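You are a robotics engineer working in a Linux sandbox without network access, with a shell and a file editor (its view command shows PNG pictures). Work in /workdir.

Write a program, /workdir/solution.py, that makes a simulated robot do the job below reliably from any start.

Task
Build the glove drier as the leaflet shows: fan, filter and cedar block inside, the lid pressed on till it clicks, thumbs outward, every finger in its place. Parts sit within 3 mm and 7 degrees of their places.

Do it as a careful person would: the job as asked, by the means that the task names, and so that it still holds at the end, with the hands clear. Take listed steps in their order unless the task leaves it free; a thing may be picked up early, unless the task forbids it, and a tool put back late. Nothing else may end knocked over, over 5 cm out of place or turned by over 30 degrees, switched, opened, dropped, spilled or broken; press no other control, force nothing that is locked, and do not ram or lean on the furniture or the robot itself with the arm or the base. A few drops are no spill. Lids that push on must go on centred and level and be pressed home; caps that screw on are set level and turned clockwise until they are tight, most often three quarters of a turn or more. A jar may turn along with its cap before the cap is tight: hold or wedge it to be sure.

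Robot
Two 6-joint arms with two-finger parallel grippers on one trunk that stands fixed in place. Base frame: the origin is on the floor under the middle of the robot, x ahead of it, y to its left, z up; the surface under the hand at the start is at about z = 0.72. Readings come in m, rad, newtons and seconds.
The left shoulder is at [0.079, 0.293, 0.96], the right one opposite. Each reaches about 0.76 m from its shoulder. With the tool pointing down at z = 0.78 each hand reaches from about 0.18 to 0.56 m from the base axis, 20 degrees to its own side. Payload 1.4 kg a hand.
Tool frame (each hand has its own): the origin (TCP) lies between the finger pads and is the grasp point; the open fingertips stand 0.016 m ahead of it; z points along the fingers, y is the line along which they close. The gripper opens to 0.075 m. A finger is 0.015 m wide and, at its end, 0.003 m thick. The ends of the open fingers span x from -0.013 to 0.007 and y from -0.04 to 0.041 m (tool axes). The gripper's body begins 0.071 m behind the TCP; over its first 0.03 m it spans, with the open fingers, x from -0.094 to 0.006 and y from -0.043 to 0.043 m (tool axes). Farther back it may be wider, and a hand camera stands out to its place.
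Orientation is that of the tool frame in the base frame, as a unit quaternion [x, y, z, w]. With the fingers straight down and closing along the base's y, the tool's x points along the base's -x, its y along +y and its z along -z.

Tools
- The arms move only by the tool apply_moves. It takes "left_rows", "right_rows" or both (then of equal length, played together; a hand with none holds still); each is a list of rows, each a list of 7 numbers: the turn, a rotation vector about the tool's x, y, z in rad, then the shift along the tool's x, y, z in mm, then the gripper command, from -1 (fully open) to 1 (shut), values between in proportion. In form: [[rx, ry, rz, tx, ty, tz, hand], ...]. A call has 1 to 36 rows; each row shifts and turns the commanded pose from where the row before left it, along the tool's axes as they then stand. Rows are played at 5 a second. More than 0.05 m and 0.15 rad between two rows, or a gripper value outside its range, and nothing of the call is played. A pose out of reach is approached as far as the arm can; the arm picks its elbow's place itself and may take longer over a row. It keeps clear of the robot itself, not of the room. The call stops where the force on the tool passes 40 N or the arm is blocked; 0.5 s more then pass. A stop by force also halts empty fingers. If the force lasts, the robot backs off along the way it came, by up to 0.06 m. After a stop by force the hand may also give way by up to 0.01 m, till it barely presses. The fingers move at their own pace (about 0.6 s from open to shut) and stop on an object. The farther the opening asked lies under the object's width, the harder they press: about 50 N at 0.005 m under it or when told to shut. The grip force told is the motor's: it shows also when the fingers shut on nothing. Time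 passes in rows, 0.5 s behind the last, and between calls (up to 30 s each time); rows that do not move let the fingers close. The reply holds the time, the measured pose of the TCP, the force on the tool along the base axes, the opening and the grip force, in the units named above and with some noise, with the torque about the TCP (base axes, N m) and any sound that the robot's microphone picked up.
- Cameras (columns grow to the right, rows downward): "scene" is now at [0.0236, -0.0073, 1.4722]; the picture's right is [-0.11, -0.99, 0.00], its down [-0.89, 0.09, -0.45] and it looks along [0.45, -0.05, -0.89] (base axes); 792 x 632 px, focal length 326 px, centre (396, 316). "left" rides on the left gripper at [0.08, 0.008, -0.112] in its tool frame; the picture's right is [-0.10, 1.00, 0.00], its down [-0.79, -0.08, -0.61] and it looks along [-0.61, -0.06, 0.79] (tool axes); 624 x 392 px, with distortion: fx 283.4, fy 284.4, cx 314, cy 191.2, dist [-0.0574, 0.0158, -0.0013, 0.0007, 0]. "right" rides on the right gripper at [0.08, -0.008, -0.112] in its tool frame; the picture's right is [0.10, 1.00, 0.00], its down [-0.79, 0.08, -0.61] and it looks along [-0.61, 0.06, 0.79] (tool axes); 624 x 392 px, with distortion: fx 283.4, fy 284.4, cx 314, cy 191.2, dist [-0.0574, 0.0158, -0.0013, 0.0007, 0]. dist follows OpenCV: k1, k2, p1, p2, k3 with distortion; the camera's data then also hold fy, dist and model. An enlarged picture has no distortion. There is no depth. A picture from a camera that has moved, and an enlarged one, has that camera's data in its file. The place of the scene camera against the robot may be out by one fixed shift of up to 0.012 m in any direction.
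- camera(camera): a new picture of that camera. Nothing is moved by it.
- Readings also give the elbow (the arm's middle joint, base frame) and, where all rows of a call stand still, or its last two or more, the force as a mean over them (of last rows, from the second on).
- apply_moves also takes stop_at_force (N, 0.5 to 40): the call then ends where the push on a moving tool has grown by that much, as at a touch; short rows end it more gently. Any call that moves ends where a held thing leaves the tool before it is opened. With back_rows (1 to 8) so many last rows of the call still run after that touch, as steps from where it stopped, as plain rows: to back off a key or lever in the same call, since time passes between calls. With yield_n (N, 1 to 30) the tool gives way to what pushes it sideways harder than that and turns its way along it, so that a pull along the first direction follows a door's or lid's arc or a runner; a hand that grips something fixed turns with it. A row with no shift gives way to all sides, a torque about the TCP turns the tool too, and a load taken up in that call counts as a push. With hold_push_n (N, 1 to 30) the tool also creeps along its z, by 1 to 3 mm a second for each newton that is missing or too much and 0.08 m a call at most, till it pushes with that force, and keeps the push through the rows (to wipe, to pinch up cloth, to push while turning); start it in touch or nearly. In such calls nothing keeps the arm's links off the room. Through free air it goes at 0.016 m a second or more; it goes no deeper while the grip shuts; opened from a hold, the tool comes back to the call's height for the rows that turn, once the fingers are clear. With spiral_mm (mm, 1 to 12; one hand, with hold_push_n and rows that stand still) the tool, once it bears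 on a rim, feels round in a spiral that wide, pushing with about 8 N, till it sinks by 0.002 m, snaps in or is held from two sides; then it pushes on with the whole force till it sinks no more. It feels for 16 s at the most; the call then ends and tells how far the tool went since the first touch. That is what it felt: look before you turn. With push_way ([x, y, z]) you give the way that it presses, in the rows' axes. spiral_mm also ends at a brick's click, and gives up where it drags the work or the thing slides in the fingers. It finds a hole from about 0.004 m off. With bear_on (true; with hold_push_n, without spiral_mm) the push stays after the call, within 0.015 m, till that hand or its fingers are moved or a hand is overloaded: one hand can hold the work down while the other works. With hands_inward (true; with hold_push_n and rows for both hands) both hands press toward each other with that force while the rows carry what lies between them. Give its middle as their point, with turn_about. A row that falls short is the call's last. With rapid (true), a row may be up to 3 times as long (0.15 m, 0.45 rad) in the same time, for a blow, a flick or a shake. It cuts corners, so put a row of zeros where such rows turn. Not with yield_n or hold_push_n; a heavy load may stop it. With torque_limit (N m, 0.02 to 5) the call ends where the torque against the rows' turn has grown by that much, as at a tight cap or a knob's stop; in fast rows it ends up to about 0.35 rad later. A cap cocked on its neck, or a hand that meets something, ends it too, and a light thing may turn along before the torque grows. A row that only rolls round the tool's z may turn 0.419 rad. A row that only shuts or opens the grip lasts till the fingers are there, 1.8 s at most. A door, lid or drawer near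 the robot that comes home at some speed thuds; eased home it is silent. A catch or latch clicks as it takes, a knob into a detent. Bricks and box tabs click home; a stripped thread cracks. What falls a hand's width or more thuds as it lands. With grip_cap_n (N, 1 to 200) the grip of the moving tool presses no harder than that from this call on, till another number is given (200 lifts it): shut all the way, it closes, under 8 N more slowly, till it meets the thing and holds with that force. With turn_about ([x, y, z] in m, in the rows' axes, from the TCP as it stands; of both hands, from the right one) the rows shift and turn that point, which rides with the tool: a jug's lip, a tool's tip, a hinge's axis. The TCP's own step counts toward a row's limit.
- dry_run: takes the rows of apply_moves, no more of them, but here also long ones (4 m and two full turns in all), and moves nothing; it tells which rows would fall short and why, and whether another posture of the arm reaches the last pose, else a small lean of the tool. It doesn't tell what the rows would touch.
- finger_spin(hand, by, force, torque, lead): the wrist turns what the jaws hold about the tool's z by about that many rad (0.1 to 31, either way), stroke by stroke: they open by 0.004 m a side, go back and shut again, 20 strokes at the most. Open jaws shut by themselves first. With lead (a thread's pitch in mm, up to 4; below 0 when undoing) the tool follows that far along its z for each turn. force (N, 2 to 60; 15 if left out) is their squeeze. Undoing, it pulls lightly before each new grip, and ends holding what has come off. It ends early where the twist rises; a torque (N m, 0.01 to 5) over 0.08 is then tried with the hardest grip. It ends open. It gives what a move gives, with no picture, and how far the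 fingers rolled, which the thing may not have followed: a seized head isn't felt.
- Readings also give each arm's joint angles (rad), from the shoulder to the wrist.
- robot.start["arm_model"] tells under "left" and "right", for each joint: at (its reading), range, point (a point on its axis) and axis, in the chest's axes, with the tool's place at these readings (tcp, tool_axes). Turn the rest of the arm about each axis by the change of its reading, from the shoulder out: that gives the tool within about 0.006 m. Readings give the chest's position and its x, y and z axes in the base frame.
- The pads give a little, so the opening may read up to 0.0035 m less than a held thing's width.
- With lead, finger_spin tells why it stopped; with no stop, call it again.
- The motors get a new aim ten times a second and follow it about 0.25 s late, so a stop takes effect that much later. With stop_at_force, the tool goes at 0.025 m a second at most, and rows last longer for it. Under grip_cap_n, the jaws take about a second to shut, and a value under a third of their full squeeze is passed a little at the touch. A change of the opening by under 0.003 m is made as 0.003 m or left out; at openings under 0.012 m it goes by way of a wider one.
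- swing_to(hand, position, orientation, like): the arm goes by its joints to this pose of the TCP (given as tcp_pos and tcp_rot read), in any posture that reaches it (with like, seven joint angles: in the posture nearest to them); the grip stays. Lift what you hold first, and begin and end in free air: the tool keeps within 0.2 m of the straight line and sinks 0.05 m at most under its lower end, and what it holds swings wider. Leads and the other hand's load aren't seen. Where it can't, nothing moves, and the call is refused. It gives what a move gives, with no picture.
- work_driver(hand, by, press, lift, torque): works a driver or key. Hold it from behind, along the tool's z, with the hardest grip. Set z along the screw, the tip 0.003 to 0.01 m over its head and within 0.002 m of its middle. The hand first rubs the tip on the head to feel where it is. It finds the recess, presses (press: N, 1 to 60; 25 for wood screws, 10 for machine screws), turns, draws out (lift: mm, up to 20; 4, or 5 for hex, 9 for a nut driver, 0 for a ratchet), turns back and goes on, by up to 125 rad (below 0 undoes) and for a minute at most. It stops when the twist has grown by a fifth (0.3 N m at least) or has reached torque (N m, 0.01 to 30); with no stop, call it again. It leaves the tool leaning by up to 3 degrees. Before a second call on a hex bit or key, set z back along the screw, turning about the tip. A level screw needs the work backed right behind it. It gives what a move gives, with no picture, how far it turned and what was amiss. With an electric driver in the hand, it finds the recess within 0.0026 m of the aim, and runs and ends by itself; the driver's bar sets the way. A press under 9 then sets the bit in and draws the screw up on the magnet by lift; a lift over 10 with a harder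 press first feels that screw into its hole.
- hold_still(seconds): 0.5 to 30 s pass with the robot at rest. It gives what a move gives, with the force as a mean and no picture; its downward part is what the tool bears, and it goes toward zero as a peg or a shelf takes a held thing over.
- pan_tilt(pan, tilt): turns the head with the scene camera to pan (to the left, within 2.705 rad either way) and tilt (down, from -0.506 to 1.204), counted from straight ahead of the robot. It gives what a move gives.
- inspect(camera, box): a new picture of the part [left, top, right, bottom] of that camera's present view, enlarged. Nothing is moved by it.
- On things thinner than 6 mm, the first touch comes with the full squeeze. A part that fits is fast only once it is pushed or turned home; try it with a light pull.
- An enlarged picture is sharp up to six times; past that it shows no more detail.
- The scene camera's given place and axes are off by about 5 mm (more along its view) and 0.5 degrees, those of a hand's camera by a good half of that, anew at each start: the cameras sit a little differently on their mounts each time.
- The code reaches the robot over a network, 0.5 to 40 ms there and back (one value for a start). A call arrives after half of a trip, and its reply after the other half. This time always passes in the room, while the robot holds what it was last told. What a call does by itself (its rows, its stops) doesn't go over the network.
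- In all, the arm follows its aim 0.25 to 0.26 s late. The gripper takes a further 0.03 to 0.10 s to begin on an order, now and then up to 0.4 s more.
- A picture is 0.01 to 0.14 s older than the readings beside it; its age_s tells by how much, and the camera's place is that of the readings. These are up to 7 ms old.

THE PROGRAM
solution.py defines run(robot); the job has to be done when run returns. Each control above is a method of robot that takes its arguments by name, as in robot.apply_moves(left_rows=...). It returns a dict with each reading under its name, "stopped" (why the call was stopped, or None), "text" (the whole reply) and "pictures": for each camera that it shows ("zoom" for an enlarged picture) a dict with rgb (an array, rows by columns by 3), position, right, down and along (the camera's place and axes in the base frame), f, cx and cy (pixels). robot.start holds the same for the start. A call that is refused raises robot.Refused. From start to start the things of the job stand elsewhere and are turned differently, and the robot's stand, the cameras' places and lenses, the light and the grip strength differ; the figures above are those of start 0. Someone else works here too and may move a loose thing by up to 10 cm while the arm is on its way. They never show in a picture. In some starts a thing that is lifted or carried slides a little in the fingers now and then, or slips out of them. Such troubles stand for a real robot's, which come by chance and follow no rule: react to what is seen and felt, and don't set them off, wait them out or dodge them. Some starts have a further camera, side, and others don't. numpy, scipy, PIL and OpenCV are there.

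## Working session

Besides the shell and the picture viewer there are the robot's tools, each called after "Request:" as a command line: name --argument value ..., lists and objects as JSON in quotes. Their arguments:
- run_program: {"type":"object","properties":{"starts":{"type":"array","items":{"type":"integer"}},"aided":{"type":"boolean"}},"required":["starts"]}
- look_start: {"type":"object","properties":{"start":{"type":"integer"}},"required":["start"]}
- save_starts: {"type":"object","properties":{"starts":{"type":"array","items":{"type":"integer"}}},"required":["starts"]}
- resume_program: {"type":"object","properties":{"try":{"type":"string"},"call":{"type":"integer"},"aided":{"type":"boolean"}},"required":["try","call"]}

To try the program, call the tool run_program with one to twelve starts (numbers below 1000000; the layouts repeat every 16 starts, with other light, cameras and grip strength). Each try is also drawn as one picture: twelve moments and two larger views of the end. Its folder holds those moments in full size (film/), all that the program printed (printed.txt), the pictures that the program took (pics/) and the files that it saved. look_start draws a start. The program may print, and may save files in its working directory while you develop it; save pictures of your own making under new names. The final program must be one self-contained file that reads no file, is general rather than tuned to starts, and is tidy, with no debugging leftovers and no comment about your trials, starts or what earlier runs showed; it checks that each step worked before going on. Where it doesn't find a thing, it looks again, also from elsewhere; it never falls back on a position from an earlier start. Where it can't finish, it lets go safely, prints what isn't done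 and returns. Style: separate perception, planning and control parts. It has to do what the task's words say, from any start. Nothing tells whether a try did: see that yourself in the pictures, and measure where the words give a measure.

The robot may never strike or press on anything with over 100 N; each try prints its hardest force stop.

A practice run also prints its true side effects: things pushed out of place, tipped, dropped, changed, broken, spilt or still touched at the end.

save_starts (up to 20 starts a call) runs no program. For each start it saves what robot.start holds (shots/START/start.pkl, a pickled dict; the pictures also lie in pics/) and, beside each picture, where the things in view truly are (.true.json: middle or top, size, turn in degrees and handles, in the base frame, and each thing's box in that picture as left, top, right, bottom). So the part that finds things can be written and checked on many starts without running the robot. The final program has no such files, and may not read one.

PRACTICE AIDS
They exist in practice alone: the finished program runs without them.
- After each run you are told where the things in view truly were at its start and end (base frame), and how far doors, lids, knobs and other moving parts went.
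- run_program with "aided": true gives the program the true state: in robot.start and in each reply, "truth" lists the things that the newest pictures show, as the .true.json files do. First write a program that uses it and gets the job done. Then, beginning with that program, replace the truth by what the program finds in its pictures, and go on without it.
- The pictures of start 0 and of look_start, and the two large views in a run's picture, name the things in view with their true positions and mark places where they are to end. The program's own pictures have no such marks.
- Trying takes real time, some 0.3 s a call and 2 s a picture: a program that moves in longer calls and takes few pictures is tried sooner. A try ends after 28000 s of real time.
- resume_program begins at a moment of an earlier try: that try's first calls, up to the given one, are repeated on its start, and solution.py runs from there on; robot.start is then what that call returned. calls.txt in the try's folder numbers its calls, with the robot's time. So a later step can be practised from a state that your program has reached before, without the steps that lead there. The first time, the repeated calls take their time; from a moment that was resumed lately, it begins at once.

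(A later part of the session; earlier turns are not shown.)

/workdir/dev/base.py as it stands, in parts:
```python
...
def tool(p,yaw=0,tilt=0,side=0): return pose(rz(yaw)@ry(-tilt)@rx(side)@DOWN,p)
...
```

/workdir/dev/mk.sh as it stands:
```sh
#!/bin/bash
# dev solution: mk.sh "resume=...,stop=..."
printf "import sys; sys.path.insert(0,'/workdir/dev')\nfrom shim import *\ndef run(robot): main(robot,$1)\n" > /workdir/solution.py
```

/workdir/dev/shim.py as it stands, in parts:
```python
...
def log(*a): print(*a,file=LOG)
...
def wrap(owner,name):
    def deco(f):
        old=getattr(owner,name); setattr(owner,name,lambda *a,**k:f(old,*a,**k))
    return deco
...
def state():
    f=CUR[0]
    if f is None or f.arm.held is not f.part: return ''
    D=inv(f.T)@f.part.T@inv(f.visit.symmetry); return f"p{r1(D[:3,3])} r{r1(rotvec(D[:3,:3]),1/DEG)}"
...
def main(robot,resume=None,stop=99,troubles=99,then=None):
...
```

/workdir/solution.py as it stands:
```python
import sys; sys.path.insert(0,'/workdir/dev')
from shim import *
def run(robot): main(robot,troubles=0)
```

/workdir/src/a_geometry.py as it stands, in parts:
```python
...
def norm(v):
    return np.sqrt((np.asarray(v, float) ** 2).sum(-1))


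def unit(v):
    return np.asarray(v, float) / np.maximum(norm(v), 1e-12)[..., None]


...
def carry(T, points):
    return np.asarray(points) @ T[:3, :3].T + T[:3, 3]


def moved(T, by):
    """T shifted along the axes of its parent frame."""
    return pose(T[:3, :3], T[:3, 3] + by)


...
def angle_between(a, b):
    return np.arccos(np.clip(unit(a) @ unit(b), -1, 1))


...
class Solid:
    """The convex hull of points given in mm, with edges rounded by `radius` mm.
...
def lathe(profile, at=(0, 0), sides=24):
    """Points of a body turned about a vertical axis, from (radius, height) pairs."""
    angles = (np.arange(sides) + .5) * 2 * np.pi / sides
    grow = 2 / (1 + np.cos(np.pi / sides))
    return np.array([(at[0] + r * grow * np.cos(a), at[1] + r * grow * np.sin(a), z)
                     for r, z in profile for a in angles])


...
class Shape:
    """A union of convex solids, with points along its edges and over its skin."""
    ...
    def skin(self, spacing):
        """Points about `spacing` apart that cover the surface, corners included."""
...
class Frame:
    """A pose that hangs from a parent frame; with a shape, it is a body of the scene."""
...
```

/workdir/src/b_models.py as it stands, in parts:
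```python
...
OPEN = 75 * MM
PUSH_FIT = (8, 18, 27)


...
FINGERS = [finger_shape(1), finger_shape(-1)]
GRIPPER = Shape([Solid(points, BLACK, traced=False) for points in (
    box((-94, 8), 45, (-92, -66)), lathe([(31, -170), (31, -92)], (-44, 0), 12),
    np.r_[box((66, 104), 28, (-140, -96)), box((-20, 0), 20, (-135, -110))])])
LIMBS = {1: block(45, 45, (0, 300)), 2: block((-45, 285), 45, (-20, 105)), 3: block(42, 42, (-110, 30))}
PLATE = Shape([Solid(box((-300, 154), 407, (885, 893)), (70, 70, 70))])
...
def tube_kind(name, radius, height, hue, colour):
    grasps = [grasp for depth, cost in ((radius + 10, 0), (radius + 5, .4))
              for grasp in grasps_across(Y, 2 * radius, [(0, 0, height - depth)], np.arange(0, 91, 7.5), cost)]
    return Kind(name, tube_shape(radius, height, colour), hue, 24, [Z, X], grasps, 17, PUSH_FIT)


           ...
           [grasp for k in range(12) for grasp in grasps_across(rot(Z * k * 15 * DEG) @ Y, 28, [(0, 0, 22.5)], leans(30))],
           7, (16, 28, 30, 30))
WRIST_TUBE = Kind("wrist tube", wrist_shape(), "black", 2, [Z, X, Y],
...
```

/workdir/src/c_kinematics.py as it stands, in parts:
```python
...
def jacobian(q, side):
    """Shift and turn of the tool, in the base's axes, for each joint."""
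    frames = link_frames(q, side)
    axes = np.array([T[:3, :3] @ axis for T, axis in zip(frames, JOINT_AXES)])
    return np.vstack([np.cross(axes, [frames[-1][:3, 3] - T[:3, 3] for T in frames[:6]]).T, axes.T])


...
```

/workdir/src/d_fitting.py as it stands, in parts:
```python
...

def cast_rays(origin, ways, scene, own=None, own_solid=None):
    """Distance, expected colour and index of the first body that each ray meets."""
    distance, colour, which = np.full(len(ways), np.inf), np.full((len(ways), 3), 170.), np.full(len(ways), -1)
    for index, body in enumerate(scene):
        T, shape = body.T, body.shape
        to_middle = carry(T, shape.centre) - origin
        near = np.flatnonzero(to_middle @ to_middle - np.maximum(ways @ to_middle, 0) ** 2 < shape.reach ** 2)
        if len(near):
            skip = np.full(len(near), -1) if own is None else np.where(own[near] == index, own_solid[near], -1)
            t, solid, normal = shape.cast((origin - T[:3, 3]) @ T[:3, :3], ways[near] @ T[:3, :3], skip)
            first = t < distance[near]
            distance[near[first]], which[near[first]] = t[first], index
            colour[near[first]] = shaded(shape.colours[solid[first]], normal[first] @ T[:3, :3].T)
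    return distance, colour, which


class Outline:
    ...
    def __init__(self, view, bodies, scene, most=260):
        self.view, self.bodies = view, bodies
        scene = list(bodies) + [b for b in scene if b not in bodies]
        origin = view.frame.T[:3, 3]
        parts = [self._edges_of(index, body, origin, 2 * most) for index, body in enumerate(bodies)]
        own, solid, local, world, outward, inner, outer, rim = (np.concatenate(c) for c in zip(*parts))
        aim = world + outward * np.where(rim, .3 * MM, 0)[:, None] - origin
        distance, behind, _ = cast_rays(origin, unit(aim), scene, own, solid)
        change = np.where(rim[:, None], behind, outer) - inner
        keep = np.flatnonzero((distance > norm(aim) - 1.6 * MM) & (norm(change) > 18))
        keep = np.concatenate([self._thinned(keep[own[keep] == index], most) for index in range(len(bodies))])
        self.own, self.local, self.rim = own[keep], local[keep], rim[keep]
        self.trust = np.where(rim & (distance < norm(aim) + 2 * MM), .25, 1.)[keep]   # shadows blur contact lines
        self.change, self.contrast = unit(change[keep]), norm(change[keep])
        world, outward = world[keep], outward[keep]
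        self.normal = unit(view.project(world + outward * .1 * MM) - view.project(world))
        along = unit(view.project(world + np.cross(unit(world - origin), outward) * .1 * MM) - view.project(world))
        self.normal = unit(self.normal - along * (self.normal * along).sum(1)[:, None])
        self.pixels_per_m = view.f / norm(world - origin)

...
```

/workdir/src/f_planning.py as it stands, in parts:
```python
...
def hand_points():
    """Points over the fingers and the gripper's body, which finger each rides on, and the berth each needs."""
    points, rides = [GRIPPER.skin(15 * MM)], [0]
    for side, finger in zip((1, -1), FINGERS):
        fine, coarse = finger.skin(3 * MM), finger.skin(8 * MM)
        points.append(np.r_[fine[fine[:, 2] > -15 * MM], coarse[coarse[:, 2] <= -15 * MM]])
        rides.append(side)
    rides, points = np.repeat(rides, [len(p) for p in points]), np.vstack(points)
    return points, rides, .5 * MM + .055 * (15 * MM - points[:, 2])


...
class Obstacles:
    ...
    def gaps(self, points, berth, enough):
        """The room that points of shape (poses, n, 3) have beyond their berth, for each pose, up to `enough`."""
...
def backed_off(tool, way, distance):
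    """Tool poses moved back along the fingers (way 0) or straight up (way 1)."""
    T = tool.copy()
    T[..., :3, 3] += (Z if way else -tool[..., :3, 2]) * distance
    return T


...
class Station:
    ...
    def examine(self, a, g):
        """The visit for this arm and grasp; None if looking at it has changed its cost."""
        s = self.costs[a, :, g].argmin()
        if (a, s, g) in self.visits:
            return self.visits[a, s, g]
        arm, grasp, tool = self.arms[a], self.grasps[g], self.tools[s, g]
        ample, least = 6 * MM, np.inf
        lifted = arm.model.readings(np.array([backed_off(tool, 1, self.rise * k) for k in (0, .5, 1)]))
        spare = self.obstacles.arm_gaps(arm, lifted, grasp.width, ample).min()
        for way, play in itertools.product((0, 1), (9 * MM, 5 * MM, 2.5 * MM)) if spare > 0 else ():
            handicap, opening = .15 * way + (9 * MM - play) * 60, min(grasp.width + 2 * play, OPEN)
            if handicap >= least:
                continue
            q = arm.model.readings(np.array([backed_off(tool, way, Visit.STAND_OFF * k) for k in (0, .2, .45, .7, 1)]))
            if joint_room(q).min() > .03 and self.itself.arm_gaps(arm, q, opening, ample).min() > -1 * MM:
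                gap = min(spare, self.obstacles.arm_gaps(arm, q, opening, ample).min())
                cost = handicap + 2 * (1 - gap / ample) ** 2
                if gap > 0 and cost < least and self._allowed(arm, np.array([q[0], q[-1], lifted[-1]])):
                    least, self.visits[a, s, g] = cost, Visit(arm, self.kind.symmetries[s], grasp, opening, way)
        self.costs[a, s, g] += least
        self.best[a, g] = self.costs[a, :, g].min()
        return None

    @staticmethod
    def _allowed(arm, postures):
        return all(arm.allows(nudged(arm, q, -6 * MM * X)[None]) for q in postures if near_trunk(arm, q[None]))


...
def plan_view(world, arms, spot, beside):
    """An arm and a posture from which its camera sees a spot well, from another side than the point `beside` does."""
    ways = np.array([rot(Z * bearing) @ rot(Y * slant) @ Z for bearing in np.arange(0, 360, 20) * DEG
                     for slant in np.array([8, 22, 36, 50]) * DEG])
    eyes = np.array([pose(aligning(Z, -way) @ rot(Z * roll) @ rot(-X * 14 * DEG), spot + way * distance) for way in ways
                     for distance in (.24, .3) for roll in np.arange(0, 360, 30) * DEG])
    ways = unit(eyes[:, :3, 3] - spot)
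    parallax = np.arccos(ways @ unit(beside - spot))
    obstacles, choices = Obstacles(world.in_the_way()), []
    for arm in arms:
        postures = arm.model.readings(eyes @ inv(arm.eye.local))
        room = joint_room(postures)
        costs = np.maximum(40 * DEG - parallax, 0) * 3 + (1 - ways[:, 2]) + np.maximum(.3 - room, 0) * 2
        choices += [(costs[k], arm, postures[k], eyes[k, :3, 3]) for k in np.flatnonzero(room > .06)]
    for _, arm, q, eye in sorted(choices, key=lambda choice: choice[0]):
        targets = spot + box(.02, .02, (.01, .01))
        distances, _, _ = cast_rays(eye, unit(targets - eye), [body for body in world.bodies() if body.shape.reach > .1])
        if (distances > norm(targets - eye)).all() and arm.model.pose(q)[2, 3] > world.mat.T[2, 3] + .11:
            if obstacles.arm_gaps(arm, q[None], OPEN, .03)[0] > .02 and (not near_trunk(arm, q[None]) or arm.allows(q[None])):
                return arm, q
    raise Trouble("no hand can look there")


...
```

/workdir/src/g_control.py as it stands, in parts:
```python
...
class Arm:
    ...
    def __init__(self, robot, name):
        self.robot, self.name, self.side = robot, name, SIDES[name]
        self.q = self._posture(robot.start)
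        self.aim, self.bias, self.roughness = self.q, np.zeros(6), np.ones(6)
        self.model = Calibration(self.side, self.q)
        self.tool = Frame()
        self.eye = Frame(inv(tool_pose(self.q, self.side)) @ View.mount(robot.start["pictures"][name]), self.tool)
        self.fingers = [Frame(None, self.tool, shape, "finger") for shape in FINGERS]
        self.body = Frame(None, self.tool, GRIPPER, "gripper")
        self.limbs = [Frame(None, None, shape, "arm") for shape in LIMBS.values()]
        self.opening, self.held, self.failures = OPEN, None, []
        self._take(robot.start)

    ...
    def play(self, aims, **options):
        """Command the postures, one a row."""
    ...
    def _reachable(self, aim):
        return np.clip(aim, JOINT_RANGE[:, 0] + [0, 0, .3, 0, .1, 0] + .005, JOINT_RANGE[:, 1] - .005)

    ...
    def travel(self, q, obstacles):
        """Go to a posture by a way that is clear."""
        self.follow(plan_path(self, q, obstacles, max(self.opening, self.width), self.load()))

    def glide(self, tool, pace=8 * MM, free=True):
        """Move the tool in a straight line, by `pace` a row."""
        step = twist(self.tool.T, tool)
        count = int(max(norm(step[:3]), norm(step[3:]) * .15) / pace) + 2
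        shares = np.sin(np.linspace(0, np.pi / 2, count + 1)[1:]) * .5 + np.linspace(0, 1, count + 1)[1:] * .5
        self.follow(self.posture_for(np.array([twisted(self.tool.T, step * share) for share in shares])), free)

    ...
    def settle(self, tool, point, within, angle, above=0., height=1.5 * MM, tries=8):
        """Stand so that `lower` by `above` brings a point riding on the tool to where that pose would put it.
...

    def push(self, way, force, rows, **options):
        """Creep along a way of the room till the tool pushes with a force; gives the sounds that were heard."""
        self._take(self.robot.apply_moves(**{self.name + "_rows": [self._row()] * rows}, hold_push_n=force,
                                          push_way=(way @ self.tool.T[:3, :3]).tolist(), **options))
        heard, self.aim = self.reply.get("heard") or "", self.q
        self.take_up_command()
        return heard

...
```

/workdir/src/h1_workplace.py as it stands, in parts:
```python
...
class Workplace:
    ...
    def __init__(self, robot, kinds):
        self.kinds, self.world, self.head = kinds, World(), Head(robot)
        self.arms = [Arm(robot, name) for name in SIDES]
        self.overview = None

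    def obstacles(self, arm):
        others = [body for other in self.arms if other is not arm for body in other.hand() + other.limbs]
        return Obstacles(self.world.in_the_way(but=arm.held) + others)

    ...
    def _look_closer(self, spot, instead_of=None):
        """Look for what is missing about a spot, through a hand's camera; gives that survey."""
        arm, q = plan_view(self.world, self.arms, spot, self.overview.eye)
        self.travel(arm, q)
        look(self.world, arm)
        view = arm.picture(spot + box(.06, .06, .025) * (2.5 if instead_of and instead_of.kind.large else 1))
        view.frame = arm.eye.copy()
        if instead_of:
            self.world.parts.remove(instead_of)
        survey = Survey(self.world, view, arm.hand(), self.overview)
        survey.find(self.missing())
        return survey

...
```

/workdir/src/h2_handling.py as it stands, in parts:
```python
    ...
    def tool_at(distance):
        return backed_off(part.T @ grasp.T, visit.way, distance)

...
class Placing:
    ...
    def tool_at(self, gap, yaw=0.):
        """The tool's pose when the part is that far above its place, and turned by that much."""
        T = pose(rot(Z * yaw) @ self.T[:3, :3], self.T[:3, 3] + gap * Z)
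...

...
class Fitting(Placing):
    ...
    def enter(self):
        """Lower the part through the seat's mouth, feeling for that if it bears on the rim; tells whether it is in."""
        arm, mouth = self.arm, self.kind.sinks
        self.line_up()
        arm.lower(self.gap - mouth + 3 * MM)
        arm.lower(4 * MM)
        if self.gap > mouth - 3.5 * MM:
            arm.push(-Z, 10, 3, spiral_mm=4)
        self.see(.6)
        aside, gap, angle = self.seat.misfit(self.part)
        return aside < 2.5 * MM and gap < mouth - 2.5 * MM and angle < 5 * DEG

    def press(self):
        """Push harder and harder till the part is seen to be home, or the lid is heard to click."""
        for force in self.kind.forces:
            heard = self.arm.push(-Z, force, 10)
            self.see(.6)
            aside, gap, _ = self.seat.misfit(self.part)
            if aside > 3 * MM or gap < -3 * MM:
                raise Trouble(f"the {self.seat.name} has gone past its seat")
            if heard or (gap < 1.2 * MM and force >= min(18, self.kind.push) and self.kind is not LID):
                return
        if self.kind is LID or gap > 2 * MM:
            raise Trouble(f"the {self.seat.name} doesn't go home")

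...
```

```bash
cd /workdir/runs/020_start0/ov; python3 -c "
import cv2,numpy as np
a=cv2.imread('029.jpg'); b=np.hstack([cv2.imread(f) for f in ('009c.jpg','012c.jpg','014c.jpg')]); b=cv2.resize(b,(a.shape[1],int(b.shape[0]*a.shape[1]/b.shape[1])))
cv2.imwrite('/tmp/a.png',cv2.resize(np.vstack([a,b]),None,fx=.85,fy=.85,interpolation=cv2.INTER_AREA))"
```

```text
(no output)
```

View /tmp/a.png

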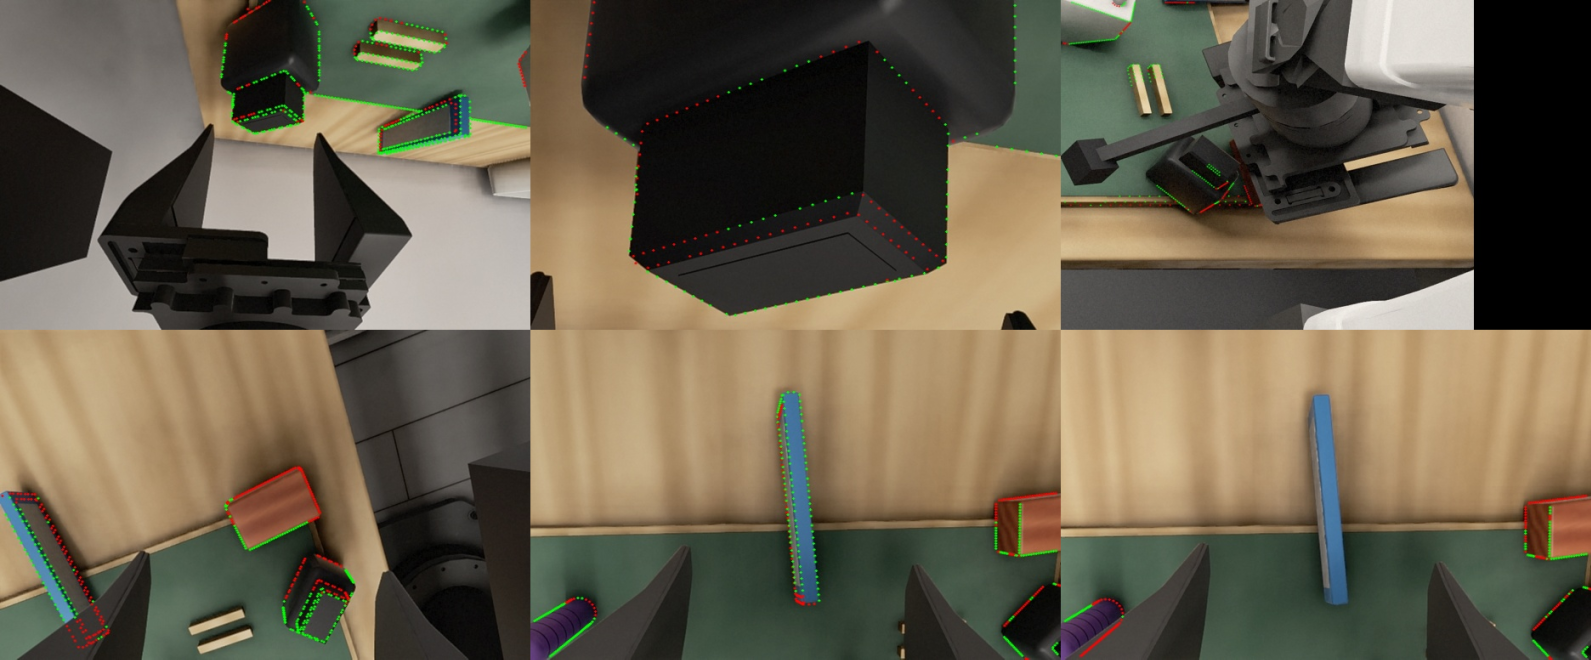

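```bash
cd /workdir; cat > dev/ed.py <<'E'
import glob
def path(f): return f if '/' in f else glob.glob(f'/workdir/src/{f}_*.py')[0]
def sub(f,a,b,n=1):
    f=path(f); s=open(f).read(); assert a in s,(f,a); open(f,'w').write(s.replace(a,b,n))
def between(f,a,b,new):
    "replace from marker a up to (not including) marker b"
    f=path(f); s=open(f).read(); i=s.index(a); j=s.index(b,i) if b else len(s); open(f,'w').write(s[:i]+new+s[j:])
E
cat > /tmp/e.py <<'E'
import sys; sys.path.insert(0,'/workdir/dev')
from ed import *
between('b','GRIPPER = Shape','LIMBS =','''GRIPPER = Shape([Solid(points, BLACK, traced=False)
                 for points in (box((-94, 8), 45, (-92, -66)), lathe([(31, -170), (31, -92)], (-44, 0), 12))])
CAMERA_MOUNT = Shape([Solid(np.r_[box((66, 104), 24, (-136, -98)), box((-20, 0), 14, (-135, -110))], BLACK, traced=False)])
''')
sub('f','[GRIPPER.skin(15 * MM)], [0]','[np.r_[GRIPPER.skin(15 * MM), CAMERA_MOUNT.skin(12 * MM)]], [0]')
sub('g','''        self.limbs = [Frame(None, None, shape, "arm") for shape in LIMBS.values()]
''','''        self.limbs = [Frame(None, None, shape) for shape in LIMBS.values()] + [Frame(None, self.tool, CAMERA_MOUNT)]
''')
sub('d','''        change = np.where(rim[:, None], behind, outer) - inner
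''','''        change = np.where(rim[:, None], surest_change(inner, behind), outer - inner)
''')
sub('d','''def cast_rays(''','''def surest_change(inner, behind):
    """The step in colour from a body to what is behind it, in the direction that a shadow on the latter spoils least."""
    shadow = np.clip((inner * behind).sum(1) / (behind ** 2).sum(1), .6, 1)
    plain, shadowed = behind - inner, behind * shadow[:, None] - inner
    way = unit(np.where(norm(shadowed)[:, None] > 25, shadowed, plain))
    return way * (plain * way).sum(1)[:, None]


def cast_rays(''')
sub('f','''                cost = handicap + 2 * (1 - gap / ample) ** 2
''','''                cost = handicap + 2 * (1 - gap / ample) ** 2 + self._blindness(arm, backed_off(tool, way, 28 * MM))
''')
sub('f','''    @staticmethod
    def _allowed''','''    def _blindness(self, arm, tool):
        """A cost for other things hiding the part from the hand's camera, and for that looking out too flat."""
        eye, shape = tool @ arm.eye.local, self.kind.shape
        targets = carry(self.T, shape.centre + box(1, 1, 1) * (shape.high - shape.low) * .35)
        rays = np.linspace(eye[:3, 3], targets, 30, axis=1)[:, 2:-2]
        hidden = (self.obstacles.gaps(rays, 0., MM) < 0).mean()
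        return 5 * hidden ** 3 + (angle_between(eye[:3, 2], -Z) / (75 * DEG)) ** 4

    @staticmethod
    def _allowed''')
sub('f','''from another side than the point `beside` does."""''','''from another side than the points `beside` do."""''')
sub('f','parallax = np.arccos(ways @ unit(beside - spot))','parallax = np.arccos(np.clip((ways @ unit(beside - spot).T).max(1), -1, 1))')
sub('h1','''        arm, q = plan_view(self.world, self.arms, spot, self.overview.eye)
        self.travel(arm, q)
''','''        eyes = [self.overview.eye] + [eye for there, eye in self.looks if norm(there - spot) < .04]
        arm, q = plan_view(self.world, self.arms, spot, np.array(eyes))
        self.travel(arm, q)
        self.looks.append((spot, arm.eye.T[:3, 3]))
''')
sub('h1','''        self.overview = None
''','''        self.overview, self.looks = None, []
''')
E
python3 /tmp/e.py; python3 dev/s1.py 0 3 13 17 2>&1 | cut -c1-150; dev/mk.sh "troubles=0"
```

```text
0 mat err [-0.1 -6.2  0. ] 0.14 cam [ 0.  2.  7. -9. -2.  1.] t 0.2 10.1 missing []
   cedar block 0.85 ? [ 0.263 -0.445  0.741] (np.float64(0.2), 0, 0, 0)
   medium finger 1.0 ? [0.575 0.122 0.761] (np.float64(0.8), 0, 0, 0)
   filter 0.64 ? [ 0.407 -0.456  0.743] (np.float64(0.6), 0, 9, 9)
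   wrist tube 0.64 ? [0.245 0.247 0.761] (np.float64(4.1), -1, 7, 0)
3 mat err [-2.3 12.3 -0. ] 0.03 cam [ 0. -1. -0. -4. -3.  2.] t 0.2 7.8 missing []
   thumb 0.82 ? [0.244 0.302 0.753] (np.float64(1.0), 0, 0, 0)
   medium finger 0.77 ? [0.613 0.082 0.753] (np.float64(5.2), 0, 12, 0)
   filter 0.82 ? [ 0.277 -0.453  0.73 ] (np.float64(0.3), 0, 95, 95)
   palm 0.77 ? [ 0.461 -0.426  0.768] (np.float64(0.4), 0, 0, 0)
   palm 0.51 ? [0.408 0.521 0.735] (np.float64(1.0), 0, 90, 90)
   fan 0.83 ? [0.564 0.449 0.741] (np.float64(0.1), 0, 0, 0)
13 mat err [-0.2  0.7 -0. ] -0.02 cam [ 3.  6. -0. -2. -2. -3.] t 0.2 5.8 missing ['palm']
   thumb 0.85 ? [0.418 0.435 0.753] (np.float64(0.3), 0, 0, 0)
   little finger 0.8 ? [ 0.522 -0.436  0.754] (np.float64(0.6), 0, 0, 0)
   filter 0.87 ? [ 0.412 -0.433  0.744] (np.float64(0.4), -1, 0, 0)
   wrist tube 0.64 ? [0.552 0.39  0.755] (np.float64(3.0), -2, 14, 11)
17 mat err [-2.8 -1.4  0. ] 0.0 cam [ 6. -5. 11.  2. -8. -3.] t 0.2 7.0 missing []
   cedar block 0.47 ? [ 0.177 -0.355  0.757] (np.float64(22.3), 0, 90, 24)
```

Request:
run_program --starts '[0]' --aided true

```text
start 0: the program ran to its end; ended at 338 s after 530 calls; force stops 0; side effects: gd lid is still touched; picture: runs/021_start0/film.png
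truly, at the start (base frame, m): glove drier base middle [0.47, 0.0, 0.752], turned -90.0 degrees; fan wheel middle [0.417, 0.377, 0.741], turned 118.0 degrees; air filter middle [0.407, -0.45, 0.743], turned -176.0 degrees; cedar block middle [0.262, -0.438, 0.741], turned -174.0 degrees; wrist tube middle [0.248, 0.256, 0.758], turned 47.0 degrees; drier palm middle [0.303, 0.202, 0.768], turned 180.0 degrees; little finger tube middle [0.615, 0.081, 0.745], turned -97.0 degrees; medium finger tube middle [0.33, 0.286, 0.761], turned 118.0 degrees; long finger tube middle [0.525, 0.195, 0.766], turned -90.0 degrees; medium finger tube middle [0.589, -0.013, 0.752], turned 60.0 degrees; thumb tube middle [0.302, 0.339, 0.753], turned 152.0 degrees; wrist tube middle [0.254, -0.376, 0.758], turned 45.0 degrees; drier palm middle [0.392, -0.288, 0.768], turned 68.0 degrees; little finger tube middle [0.422, -0.165, 0.754], turned 26.0 degrees; medium finger tube middle [0.575, 0.128, 0.761], turned -97.0 degrees; long finger tube middle [0.525, -0.395, 0.766], turned -90.0 degrees
truly, at the end (base frame, m): glove drier base middle [0.471, 0.0, 0.752], turned -90.0 degrees; fan wheel middle [0.471, 0.0, 0.753], turned -15.0 degrees; wrist tube middle [0.248, 0.256, 0.758], turned 47.0 degrees; drier palm middle [0.303, 0.202, 0.768], turned 180.0 degrees; little finger tube middle [0.615, 0.081, 0.745], turned -97.0 degrees; medium finger tube middle [0.33, 0.286, 0.761], turned 118.0 degrees; long finger tube middle [0.525, 0.195, 0.766], turned -90.0 degrees; medium finger tube middle [0.589, -0.013, 0.752], turned 60.0 degrees; thumb tube middle [0.302, 0.339, 0.753], turned 152.0 degrees; drier palm middle [0.392, -0.288, 0.768], turned 68.0 degrees; little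 finger tube middle [0.422, -0.165, 0.754], turned 26.0 degrees; medium finger tube middle [0.575, 0.128, 0.761], turned -97.0 degrees; long finger tube middle [0.525, -0.395, 0.766], turned -90.0 degrees; medium finger tube middle [0.565, -0.148, 0.761], turned 60.0 degrees; thumb tube middle [0.479, -0.294, 0.753], turned -70.0 degrees; glove drier lid middle [0.471, 0.001, 0.786], turned 90.0 degrees
lid: the lid doesn't go home
```

```bash
cd /workdir/runs/021_start0; cut -c1-170 log.txt | tail -n +9 | head -90
```

```text
   [9] tool 1.7/0.4 ag 0.82
  closer [263.1 -445.1 741.0] cedar block -> cedar block 0.74 [263.3 -445.1 741.0] tilt 0 e-t[1.3 -7.1 -0.0] y-174.0 t0
   [10] tool 1.2/0.1 ag 0.88
  closer [618.1 75.3 745.0] little finger -> little finger 0.93 [615.4 74.9 745.0] tilt 0 e-t[0.4 -6.1 0.0] y-97.0 t0
   [11] tool 1.4/0.2 ag 0.87
  closer [575.4 122.1 761.0] medium finger -> medium finger 0.81 [575.0 121.9 761.0] tilt 0 e-t[0.0 -6.1 0.0] y-97.0 t0
   [12] tool 1.5/0.5 ag 0.76
  closer [407.2 -456.3 743.2] filter -> filter 0.37 [407.2 -458.6 742.6] tilt 6 e-t[0.2 -8.6 -0.4] y-176.0 t9
== cedar block t=85 cedar block@[263.3 -445.1 741.0] right z[0.5 0.0 -0.9] y[0.0 1.0 0.0]  cpu 6
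   [13] tool 2.6/0.6 ag 0.77 0.92/228 d 0.3/0.4  e-t[1.4 -7.3 -0.1] y-174.0 t0
   [14] tool 0.7/0.1 ag 0.78 0.94/160 d 0.2/0.4  e-t[1.5 -7.4 -0.2] y-174.0 t0
   [15] tool 0.6/0.2 ag 0.76 0.86/254 d 1.8/4.0  e-t[1.7 -8.1 0.8] y-174.0 t0
   [16] tool 1.7/0.2 ag 0.84 0.86/286 d 1.3/6.4 p[-5.9 1.3 18.0] r[-1.0 7.1 0.6] e-t[0.5 -7.3 -0.2] y-89.0 t5
   [17] tool 1.3/0.2 ag 0.82 0.90/286 d 0.3/0.1 p[2.0 0.1 12.2] r[0.6 0.5 -0.2] e-t[1.4 -6.7 -1.0] y-90.0 t2
   [18] tool 0.5/0.1 ag 0.78 0.87/188 d 0.1/0.1 p[-0.2 -0.7 3.0] r[-0.2 0.6 -0.3] e-t[1.5 -7.2 0.8] y-90.0 t2
   push 5 p[-0.2 -0.7 3.0] r[-0.2 0.6 -0.3] -> p[0.3 -0.4 0.3] r[-0.2 0.6 -0.4] [-3.8, -5.1, 6.3]  
   [19] tool 0.2/0.0 ag 0.78 0.88/184 d 0.2/0.1 p[-0.0 -0.5 0.4] r[-0.1 0.6 -0.2] e-t[2.0 -7.1 -0.8] y-90.0 t2
   [20] tool 1.2/0.2 ag 0.90 0.97/236 d 0.7/0.8  e-t[1.8 -6.8 -1.0] y-90.0 t0
   seated [0.2 -0.7 0.8]
== filter t=141 filter@[407.2 -458.6 742.6] right z[0.3 0.0 -1.0] y[0.0 1.0 0.0]  cpu 0
   [21] tool 1.1/0.1 ag 0.89 0.79/320 d 2.2/4.9  e-t[-0.0 -7.5 -1.0] y-176.0 t9
   [22] tool 0.6/0.1 ag 0.91 0.84/320 d 0.2/0.2  e-t[-0.2 -7.5 -0.9] y-176.0 t9
   [23] tool 0.4/0.1 ag 0.91 0.83/300 d 0.9/0.2  e-t[1.0 -7.2 -0.7] y-176.0 t10
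   [24] tool 0.7/0.2 ag 0.93 0.89/302 d 1.5/0.7 p[1.3 -2.7 52.3] r[-0.4 -0.4 0.2] e-t[1.6 -6.2 -1.1] y-90.0 t0
   [25] tool 0.6/0.1 ag 0.92 0.87/310 d 0.7/0.2 p[1.4 0.2 44.1] r[0.1 -0.3 22.0] e-t[1.6 -6.5 -0.3] y-68.0 t0
   [26] tool 0.2/0.1 ag 0.93 0.94/288 d 0.6/0.6 p[0.5 -0.4 31.2] r[-0.5 0.1 -0.5] e-t[1.8 -6.8 -1.2] y-91.0 t0
   [27] tool 0.4/0.1 ag 0.92 0.92/278 d 0.1/0.1 p[0.4 0.6 27.0] r[-0.5 0.3 -1.5] e-t[1.8 -6.9 -1.4] y-92.0 t0
   [28] tool 0.2/0.2 ag 0.92 0.92/290 d 0.2/0.6 p[0.3 0.3 26.7] r[-0.6 0.5 -0.6] e-t[1.6 -7.1 -0.7] y-91.0 t0
   [29] tool 0.3/0.0 ag 0.92 0.91/290 d 0.0/0.1 p[0.2 0.0 25.4] r[-0.8 0.6 -0.1] e-t[1.6 -6.4 -1.1] y-90.0 t1
   [30] tool 0.2/0.0 ag 0.92 0.91/286 d 0.1/0.1 p[0.2 0.0 24.3] r[-0.9 0.7 -0.2] e-t[1.6 -6.3 -1.2] y-90.0 t1
   push 5 p[0.2 0.0 24.3] r[-0.9 0.7 -0.2] -> p[1.5 -0.2 -0.3] r[-1.1 0.8 0.2] [-1.0, -0.1, 4.7]  
   [31] tool 0.4/0.1 ag 0.83 0.73/178 d 0.3/0.4 p[0.4 -0.3 0.1] r[-1.3 0.6 -0.6] e-t[0.8 -6.4 -0.5] y-90.0 t1
   [32] tool 0.6/0.1 ag 0.89 0.86/320 d 0.6/0.5  e-t[-0.4 -6.8 -0.3] y-90.0 t0
   seated [0.5 0.3 0.5]
== fan t=208 fan@[416.1 370.7 741.0] left z[-0.4 0.0 -0.9] y[-0.0 -1.0 -0.0]  cpu 4
   [33] tool 1.1/0.4 ag 0.90 0.93/320 d 0.7/0.2  e-t[-0.5 -6.0 -0.4] y118.0 t0
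   [34] tool 1.1/0.2 ag 0.88 0.91/320 d 0.3/0.0  e-t[-0.4 -5.8 -0.5] y118.0 t0
   [35] tool 0.8/0.2 ag 0.82 0.77/320 d 0.5/0.2  e-t[-0.5 -5.6 -1.1] y119.0 t0
   [36] tool 1.1/0.3 ag 0.89 0.79/320 d 1.8/2.5 p[-0.8 -0.5 33.3] r[-0.7 -1.6 0.0] e-t[1.4 -6.9 -1.2] y-16.0 t1
   [37] tool 0.4/0.1 ag 0.87 0.81/320 d 0.2/0.1 p[3.0 -2.9 29.1] r[-0.3 -1.3 -0.0] e-t[1.2 -7.3 -1.5] y-16.0 t1
   spiral 10 p[-0.2 1.0 20.6] r[0.7 -0.4 0.1] -> p[0.8 -2.2 -1.4] r[-0.0 -1.6 0.4] [2.8, -0.2, 9.4]  
   [38] tool 1.5/0.2 ag 0.80 0.72/320 d 0.5/1.1 p[1.3 -0.7 -0.7] r[-0.5 -2.7 0.6] e-t[0.7 -7.4 -1.3] y-15.0 t1
   push 5 p[1.3 -0.7 -0.7] r[-0.5 -2.7 0.6] -> p[1.5 -0.9 -0.6] r[-0.5 -2.7 0.5] [-2.8, 1.9, 6.6]  
   [39] tool 0.2/0.0 ag 0.80 0.74/320 d 0.2/0.1 p[1.2 -0.6 -0.5] r[-0.5 -2.7 0.6] e-t[0.6 -7.3 -1.2] y-15.0 t1
   [40] tool 1.0/0.2 ag 0.90 0.79/320 d 0.7/1.7  e-t[0.1 -7.2 -0.8] y-15.0 t0
   seated [0.7 -0.1 1.7]
== lid t=283 lid@[290.0 15.2 744.6] right z[0.2 0.3 -0.9] y[-0.9 0.5 0.0]  cpu 4
   [41] tool 0.6/0.2 ag 0.86 0.86/320 d 0.3/0.2  
   [42] tool 0.1/0.1 ag 0.78 0.88/320 d 0.3/0.1  
   [43] tool 1.0/0.1 ag 0.82 0.86/320 d 0.2/0.3  
   [44] tool 1.0/0.2 ag 0.91 0.83/320 d 0.3/0.1 p[-4.6 -3.5 18.2] r[-1.1 0.6 -0.3] 
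   [45] tool 0.6/0.1 ag 0.90 0.74/320 d 0.2/0.0 p[2.5 1.1 13.1] r[-0.1 -0.4 0.2] 
   [46] tool 0.7/0.1 ag 0.92 0.81/320 d 0.3/0.1 p[0.2 -0.2 3.7] r[-0.5 0.3 0.1] 
   push 16 p[0.2 -0.2 3.7] r[-0.5 0.3 0.1] -> p[-0.1 0.7 1.4] r[-0.5 0.4 0.0] [-2.9, -3.8, 14.0]  
   [47] tool 1.5/0.2 ag 0.89 0.68/320 d 0.2/0.5 p[0.7 0.4 2.6] r[0.0 0.1 0.3] 
   push 28 p[0.7 0.4 2.6] r[0.0 0.1 0.3] -> p[1.0 0.7 2.4] r[0.1 0.1 0.2] [-7.8, -6.4, 21.2]  
   [48] tool 0.2/0.0 ag 0.87 0.61/320 d 0.0/0.1 p[0.9 0.4 2.6] r[0.1 0.2 0.1] 
   push 30 p[0.9 0.4 2.6] r[0.1 0.2 0.1] -> p[1.2 0.6 2.3] r[0.0 0.3 0.1] [-10.0, -8.7, 21.5]  
   [49] tool 0.3/0.0 ag 0.87 0.62/320 d 0.1/0.2 p[0.8 0.3 2.5] r[0.1 0.2 0.2] 
   push 30 p[0.8 0.3 2.5] r[0.1 0.2 0.2] -> p[0.8 0.4 2.5] r[0.1 0.2 0.1] [-10.1, -7.4, 21.3]  
   [50] tool 0.1/0.0 ag 0.87 0.61/320 d 0.0/0.1 p[0.8 0.3 2.5] r[0.1 0.2 0.2] 
!! t=338 lid: the lid doesn't go home
END t=338 real 455 cpu 64
```

```bash
cd /workdir; cat > /tmp/e.py <<'E'
import sys; sys.path.insert(0,'/workdir/dev')
from ed import *
sub('g','''    def push(self, way, force, rows, **options):''','''    def bear(self, force, at, most=.095):
        """In contact, exert as much of a force at a point of the room as a command at most so far off can bring about."""
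        torques = jacobian(self.q, self.side).T @ np.r_[force, np.cross(at - self.tool.T[:3, 3], force)]
        bend = torques / self.STIFFNESS
        bend *= min(most / norm(jacobian(self.q, self.side)[:3] @ bend), 1)
        self.play(np.linspace(self.aim, self._reachable(self.q + self.bias + bend), 6)[1:])

    def push(self, way, force, rows, **options):''')
sub('h2','''            heard = self.arm.push(-Z, force, 10)
''','''            if force > 10:
                self.arm.bear(-Z * force, self.T[:3, 3])
            heard = self.arm.push(-Z, force, 10)
''')
E
python3 /tmp/e.py; cat >> dev/shim.py <<'E'
@wrap(Arm,'bear')
def _(old,s,*a):
    old(s,*a); log('   bear',state(),s.reply[s.name+'_wrist_force'],s.reply[s.name+'_moment'],s.reply.get('heard') or '')
E
cat runs/021_start0/ck.txt; dev/mk.sh "troubles=0,resume='021_start0/ck_3.pkl'"
```

```text
0 49
1 281
2 354
3 419
```

Request:
resume_program --try "021_start0" --call 419 --aided true

```text
start 0: the program ran to its end; ended at 735 s after 833 calls; force stops 0; side effects: gd finger l4 is still touched; picture: runs/022_start0/film.png
truly, at the start (base frame, m): glove drier base middle [0.47, 0.0, 0.752], turned -90.0 degrees; fan wheel middle [0.417, 0.377, 0.741], turned 118.0 degrees; air filter middle [0.407, -0.45, 0.743], turned -176.0 degrees; cedar block middle [0.262, -0.438, 0.741], turned -174.0 degrees; wrist tube middle [0.248, 0.256, 0.758], turned 47.0 degrees; drier palm middle [0.303, 0.202, 0.768], turned 180.0 degrees; little finger tube middle [0.615, 0.081, 0.745], turned -97.0 degrees; medium finger tube middle [0.33, 0.286, 0.761], turned 118.0 degrees; long finger tube middle [0.525, 0.195, 0.766], turned -90.0 degrees; medium finger tube middle [0.589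, -0.013, 0.752], turned 60.0 degrees; thumb tube middle [0.302, 0.339, 0.753], turned 152.0 degrees; wrist tube middle [0.254, -0.376, 0.758], turned 45.0 degrees; drier palm middle [0.392, -0.288, 0.768], turned 68.0 degrees; little finger tube middle [0.422, -0.165, 0.754], turned 26.0 degrees; medium finger tube middle [0.575, 0.128, 0.761], turned -97.0 degrees; long finger tube middle [0.525, -0.395, 0.766], turned -90.0 degrees
truly, at the end (base frame, m): glove drier base middle [0.471, 0.0, 0.752], turned -90.0 degrees; fan wheel middle [0.471, 0.0, 0.753], turned -15.0 degrees; wrist tube middle [0.471, -0.071, 0.809], turned 90.0 degrees; drier palm middle [0.471, 0.101, 0.86], turned 90.0 degrees; little finger tube middle [0.615, 0.081, 0.745], turned -97.0 degrees; medium finger tube middle [0.33, 0.286, 0.761], turned 118.0 degrees; long finger tube middle [0.525, 0.195, 0.766], turned -90.0 degrees; medium finger tube middle [0.589, -0.013, 0.752], turned 60.0 degrees; thumb tube middle [0.471, 0.156, 0.868], turned -160.0 degrees; wrist tube middle [0.471, 0.076, 0.812], turned 90.0 degrees; drier palm middle [0.472, -0.084, 0.859], turned -90.0 degrees; little finger tube middle [0.422, -0.165, 0.754], turned 26.0 degrees; medium finger tube middle [0.575, 0.128, 0.761], turned -97.0 degrees; long finger tube middle [0.525, -0.395, 0.766], turned -90.0 degrees; medium finger tube middle [0.565, -0.148, 0.761], turned 60.0 degrees; thumb tube middle [0.479, -0.294, 0.753], turned -70.0 degrees
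left thumb: the left thumb has gone past its seat
```

```bash
cd /workdir/runs/022_start0; grep -v '^   \[' log.txt | cut -c1-170 | head -70; tail -8 log.txt | cut -c1-170
```

```text
== lid t=283 lid@[290.0 15.2 744.6] right z[0.2 0.3 -0.9] y[-0.9 0.5 0.0]  cpu 4
   bear p[-1.9 -1.3 -0.6] r[-0.5 0.8 0.1] [-1.5, -2.0, 12.9] [0.15, 0.02, -0.02] 
   push 16 p[-1.9 -1.3 -0.6] r[-0.5 0.8 0.1] -> p[-0.4 -0.1 1.6] r[-0.3 0.4 0.1] [-0.4, -1.4, 16.1]  
   bear p[-2.0 -0.9 0.0] r[-0.3 0.7 0.1] [1.5, -0.3, 13.5] [0.09, 0.06, -0.04] 
   push 28 p[-2.0 -0.9 0.0] r[-0.3 0.7 0.1] -> p[-0.2 1.1 1.2] r[0.5 -0.1 0.1] [-2.0, -0.6, 24.1] snap 
   seated [0.3 1.5 0.4]
== left wrist tube t=336 wrist tube@[255.0 -383.5 758.0] right z[0.0 0.5 -0.9] y[-1.0 -0.0 -0.0]  cpu 5
   spiral 10 p[0.8 -1.2 16.1] r[0.4 0.6 -0.2] -> p[0.6 0.5 0.1] r[2.8 0.6 0.7] [-3.0, -0.9, 6.6]  
   push 8 p[0.2 0.4 1.3] r[2.1 0.7 0.6] -> p[0.3 0.6 1.3] r[2.2 0.6 0.6] [-0.4, -1.9, 8.4]  
   bear p[-1.4 -1.3 -1.7] r[1.7 1.1 0.4] [0.9, 1.1, 12.5] [-0.22, -0.04, -0.07] 
   push 18 p[-1.4 -1.3 -1.7] r[1.7 1.1 0.4] -> p[0.3 1.1 -0.4] r[2.5 0.5 0.4] [2.6, 2.1, 18.1]  
   seated [0.5 0.3 0.7]
== right wrist tube t=423 palm@[303.0 195.7 768.0] left z[0.0 0.1 -1.0] y[1.0 0.0 0.0] STOP[303.2 21.4 729.0][0.0 0.0 1.0] cpu 7
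== right wrist tube t=471 wrist tube@[247.6 249.5 758.0] left z[0.3 0.0 -1.0] y[-0.0 -1.0 -0.0] STOP[329.6 193.2 729.0][0.0 0.0 1.0] cpu 4
== right wrist tube t=506 wrist tube@[328.9 193.1 757.5] right z[0.0 0.5 -0.9] y[-1.0 -0.0 -0.0]  cpu 0
   spiral 10 p[0.3 -0.2 16.3] r[-0.5 -0.6 0.0] -> p[0.3 -1.7 0.2] r[-1.6 -0.1 0.5] [-1.2, -0.8, 8.3]  
   push 8 p[-0.4 -0.3 1.4] r[-1.6 0.1 0.1] -> p[-0.7 -0.3 1.3] r[-1.7 0.1 -0.1] [-1.9, -0.8, 8.2]  
   bear p[2.2 1.7 -1.9] r[-1.0 -0.5 -0.0] [0.5, 0.9, 14.9] [-0.26, 0.23, 0.05] 
   push 18 p[2.2 1.7 -1.9] r[-1.0 -0.5 -0.0] -> p[-0.3 0.9 0.3] r[-1.4 -0.0 -0.3] [1.6, 1.2, 19.3]  
   seated [0.3 0.4 0.2]
== left palm t=577 palm@[308.8 33.8 768.2] left z[0.0 -0.3 -1.0] y[1.0 0.0 0.0]  cpu 0
   push 8 p[-0.6 -0.0 13.0] r[0.3 0.6 0.0] -> p[0.2 -0.6 0.1] r[0.1 0.4 0.0] [1.5, -0.5, 10.1]  
   bear p[-0.6 0.2 -2.0] r[0.3 0.6 0.1] [0.1, 0.2, 15.5] [-0.08, -0.18, 0.0] 
   push 18 p[-0.6 0.2 -2.0] r[0.3 0.6 0.1] -> p[0.1 -0.2 -0.9] r[0.1 0.4 0.1] [1.5, -1.6, 18.8]  
   seated [0.4 0.2 0.4]
== right palm t=632 palm@[393.2 -295.4 768.0] right z[0.0 -0.3 -1.0] y[-1.0 -0.0 -0.0]  cpu 0
   push 8 p[2.3 0.2 9.0] r[0.6 -1.7 -0.1] -> p[-0.1 -2.0 0.0] r[0.1 -1.5 -0.1] [1.1, -0.2, 8.9]  
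   bear p[2.2 2.3 -3.4] r[0.7 -2.3 -0.3] [1.8, -0.1, 16.9] [-0.23, -0.15, 0.03] 
   push 18 p[2.2 2.3 -3.4] r[0.7 -2.3 -0.3] -> p[-0.8 0.7 -0.1] r[0.2 -1.6 -0.3] [1.0, 1.1, 17.9]  
   seated [0.4 -0.1 0.4]
== left thumb t=690 thumb@[302.0 333.3 753.0] left z[-0.1 0.0 -1.0] y[0.0 1.0 0.0]  cpu 1
   push 8 p[-0.6 0.2 11.4] r[0.6 1.4 -1.4] -> p[1.4 -0.4 -1.2] r[-0.0 1.1 -1.3] [1.3, 2.5, 7.5]  
   bear p[-2.4 13.6 -10.6] r[4.3 1.7 0.4] [0.0, 2.6, 11.6] [-0.21, -0.07, -0.02] 
   push 18 p[-2.4 13.6 -10.6] r[4.3 1.7 0.4] -> p[-0.5 18.9 -13.1] r[4.3 1.3 1.0] [1.0, 3.1, 18.0]  
!! t=735 left thumb: the left thumb has gone past its seat
END t=735 real 695 cpu 98
   [61] tool 0.3/0.1 ag 0.86 0.69/108 d 0.2/0.3 p[-0.6 0.2 11.4] r[0.6 1.4 -1.4] e-t[0.7 -6.4 -0.7] y-162.0 t1
   push 8 p[-0.6 0.2 11.4] r[0.6 1.4 -1.4] -> p[1.4 -0.4 -1.2] r[-0.0 1.1 -1.3] [1.3, 2.5, 7.5]  
   [62] tool 1.2/0.4 ag 0.83 0.70/88 d 1.0/0.6 p[0.5 0.3 0.1] r[1.4 0.4 -0.2] e-t[0.8 -6.1 -0.4] y-162.0 t0
   bear p[-2.4 13.6 -10.6] r[4.3 1.7 0.4] [0.0, 2.6, 11.6] [-0.21, -0.07, -0.02] 
   push 18 p[-2.4 13.6 -10.6] r[4.3 1.7 0.4] -> p[-0.5 18.9 -13.1] r[4.3 1.3 1.0] [1.0, 3.1, 18.0]  
   [63] tool 0.8/0.1 ag 0.76 0.62/132 d 16.5/7.7 p[1.4 34.5 -17.0] r[12.0 0.8 0.4] e-t[0.1 5.4 -6.9] y-160.0 t15
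!! t=735 left thumb: the left thumb has gone past its seat
END t=735 real 695 cpu 98
```

```bash
cd /workdir; cat > /tmp/e.py <<'E'
import sys; sys.path.insert(0,'/workdir/dev')
from ed import *
sub('h2','''        for force in self.kind.forces:
''','''        for stage, force in enumerate(self.kind.forces):
''')
sub('h2','''(gap < 1.2 * MM and force >= min(18, self.kind.push) and self.kind is not LID)''','''(gap < min(1.2 + .6 * stage, 2) * MM and self.kind is not LID)''')
sub('h2','arm.push(-Z, 10, 3, spiral_mm=4)','arm.push(-Z, self.kind.forces[0], 3, spiral_mm=4)')
sub('b','PUSH_FIT = (8, 18, 27)\n','PUSH_FIT = (8, 14, 20, 27)\n')
sub('b','grasps, 17, PUSH_FIT)','grasps, 17, (3, 7, 12))')
sub('b','(16, 28, 30, 30)','(10, 28, 30, 30)')
E
python3 /tmp/e.py; cat runs/022_start0/ck.txt; cat > solution.py <<'E'
import sys; sys.path.insert(0,'/workdir/dev')
from shim import *
import shim
@wrap(Fitting,'press')
def _(old,s):
    old(s)
    if s.kind is PALM:
        a=s.arm; a.bear(-Z*30,s.T[:3,3]); a.push(-Z,30,10); s.see(.6)
        a.glide(moved(a.tool.T,9*MM*Z),2*MM,False); a.play(np.array([a.aim]*3)); log('PULL',a.reply[a.name+'_wrist_force']); s.see(2.); old(s)
@wrap(Fitting,'line_up')
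def _(old,s,*k):
    old(s,*k)
    if s.kind.round: s.arm.settle(moved(s.tool_at(s.kind.sinks),(0,.0028,0)),s.part.local[:3,3],.8*MM,.8*DEG,6*MM,3*MM,8)
def run(robot): main(robot,troubles=0,stop=11,resume='022_start0/ck_7.pkl')
E
```

```text
4 524
5 664
6 1010
7 1064
8 1117
```

Request:
resume_program --try "022_start0" --call 1064 --aided true

```text
start 0: the program ran to its end; ended at 743 s after 161 calls; force stops 0; side effects: none; picture: runs/023_start0/film.png
truly, at the start (base frame, m): glove drier base middle [0.47, 0.0, 0.752], turned -90.0 degrees; fan wheel middle [0.417, 0.377, 0.741], turned 118.0 degrees; air filter middle [0.407, -0.45, 0.743], turned -176.0 degrees; cedar block middle [0.262, -0.438, 0.741], turned -174.0 degrees; wrist tube middle [0.248, 0.256, 0.758], turned 47.0 degrees; drier palm middle [0.303, 0.202, 0.768], turned 180.0 degrees; little finger tube middle [0.615, 0.081, 0.745], turned -97.0 degrees; medium finger tube middle [0.33, 0.286, 0.761], turned 118.0 degrees; long finger tube middle [0.525, 0.195, 0.766], turned -90.0 degrees; medium finger tube middle [0.589, -0.013, 0.752], turned 60.0 degrees; thumb tube middle [0.302, 0.339, 0.753], turned 152.0 degrees; wrist tube middle [0.254, -0.376, 0.758], turned 45.0 degrees; drier palm middle [0.392, -0.288, 0.768], turned 68.0 degrees; little finger tube middle [0.422, -0.165, 0.754], turned 26.0 degrees; medium finger tube middle [0.575, 0.128, 0.761], turned -97.0 degrees; long finger tube middle [0.525, -0.395, 0.766], turned -90.0 degrees
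truly, at the end (base frame, m): glove drier base middle [0.471, 0.0, 0.752], turned -90.0 degrees; fan wheel middle [0.471, 0.0, 0.753], turned -15.0 degrees; air filter middle [0.472, -0.08, 0.752], turned -90.0 degrees; cedar block middle [0.47, 0.088, 0.749], turned -90.0 degrees; wrist tube middle [0.472, -0.072, 0.809], turned 90.0 degrees; drier palm middle [0.471, 0.085, 0.859], turned 90.0 degrees; little finger tube middle [0.615, 0.081, 0.745], turned -97.0 degrees; medium finger tube middle [0.33, 0.286, 0.761], turned 118.0 degrees; long finger tube middle [0.525, 0.195, 0.766], turned -90.0 degrees; medium finger tube middle [0.589, -0.013, 0.752], turned 60.0 degrees; thumb tube middle [0.471, 0.136, 0.882], turned -163.0 degrees; wrist tube middle [0.471, 0.072, 0.809], turned 90.0 degrees; drier palm middle [0.472, -0.085, 0.859], turned -90.0 degrees; little finger tube middle [0.422, -0.165, 0.754], turned 26.0 degrees; medium finger tube middle [0.575, 0.128, 0.761], turned -97.0 degrees; long finger tube middle [0.525, -0.395, 0.766], turned -90.0 degrees
left thumb: the left thumb doesn't sit right
```

```bash
cd /workdir/runs/023_start0; grep -B1 -A1 -E 'PULL|spiral|seated|!!' log.txt | grep -v '^--' | cut -c1-150 | head -50
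```

```text
   [8] tool 1.2/0.2 ag 0.83 0.55/320 d 0.5/0.6 p[-1.0 0.2 0.0] r[0.3 -0.2 0.4] e-t[1.7 -6.7 -0.5] y-89.0 t1
PULL [0.1, 0.4, -2.6]
   [9] tool 1.9/0.2 ag 0.84 0.56/320 d 0.4/0.2 p[0.5 0.9 5.3] r[0.4 -0.6 0.2] e-t[1.3 -6.6 -0.3] y-89.0 t1
   [11] tool 0.3/0.1 ag 0.88 0.76/320 d 0.5/0.5  e-t[0.8 -6.4 -0.5] y-90.0 t0
   seated [0.5 -0.0 0.5]
== left thumb t=705 thumb@[302.0 333.3 753.0] left z[-0.1 0.0 -1.0] y[0.0 1.0 0.0]  cpu 1
   [19] tool 1.0/0.1 ag 0.87 0.93/160 d 4.2/1.5  e-t[0.6 -6.5 -0.5] y-163.0 t0
   seated [3.4 2.4 1.5]
!! t=742 left thumb: the left thumb doesn't sit right
END t=742 real 228 cpu 29
```

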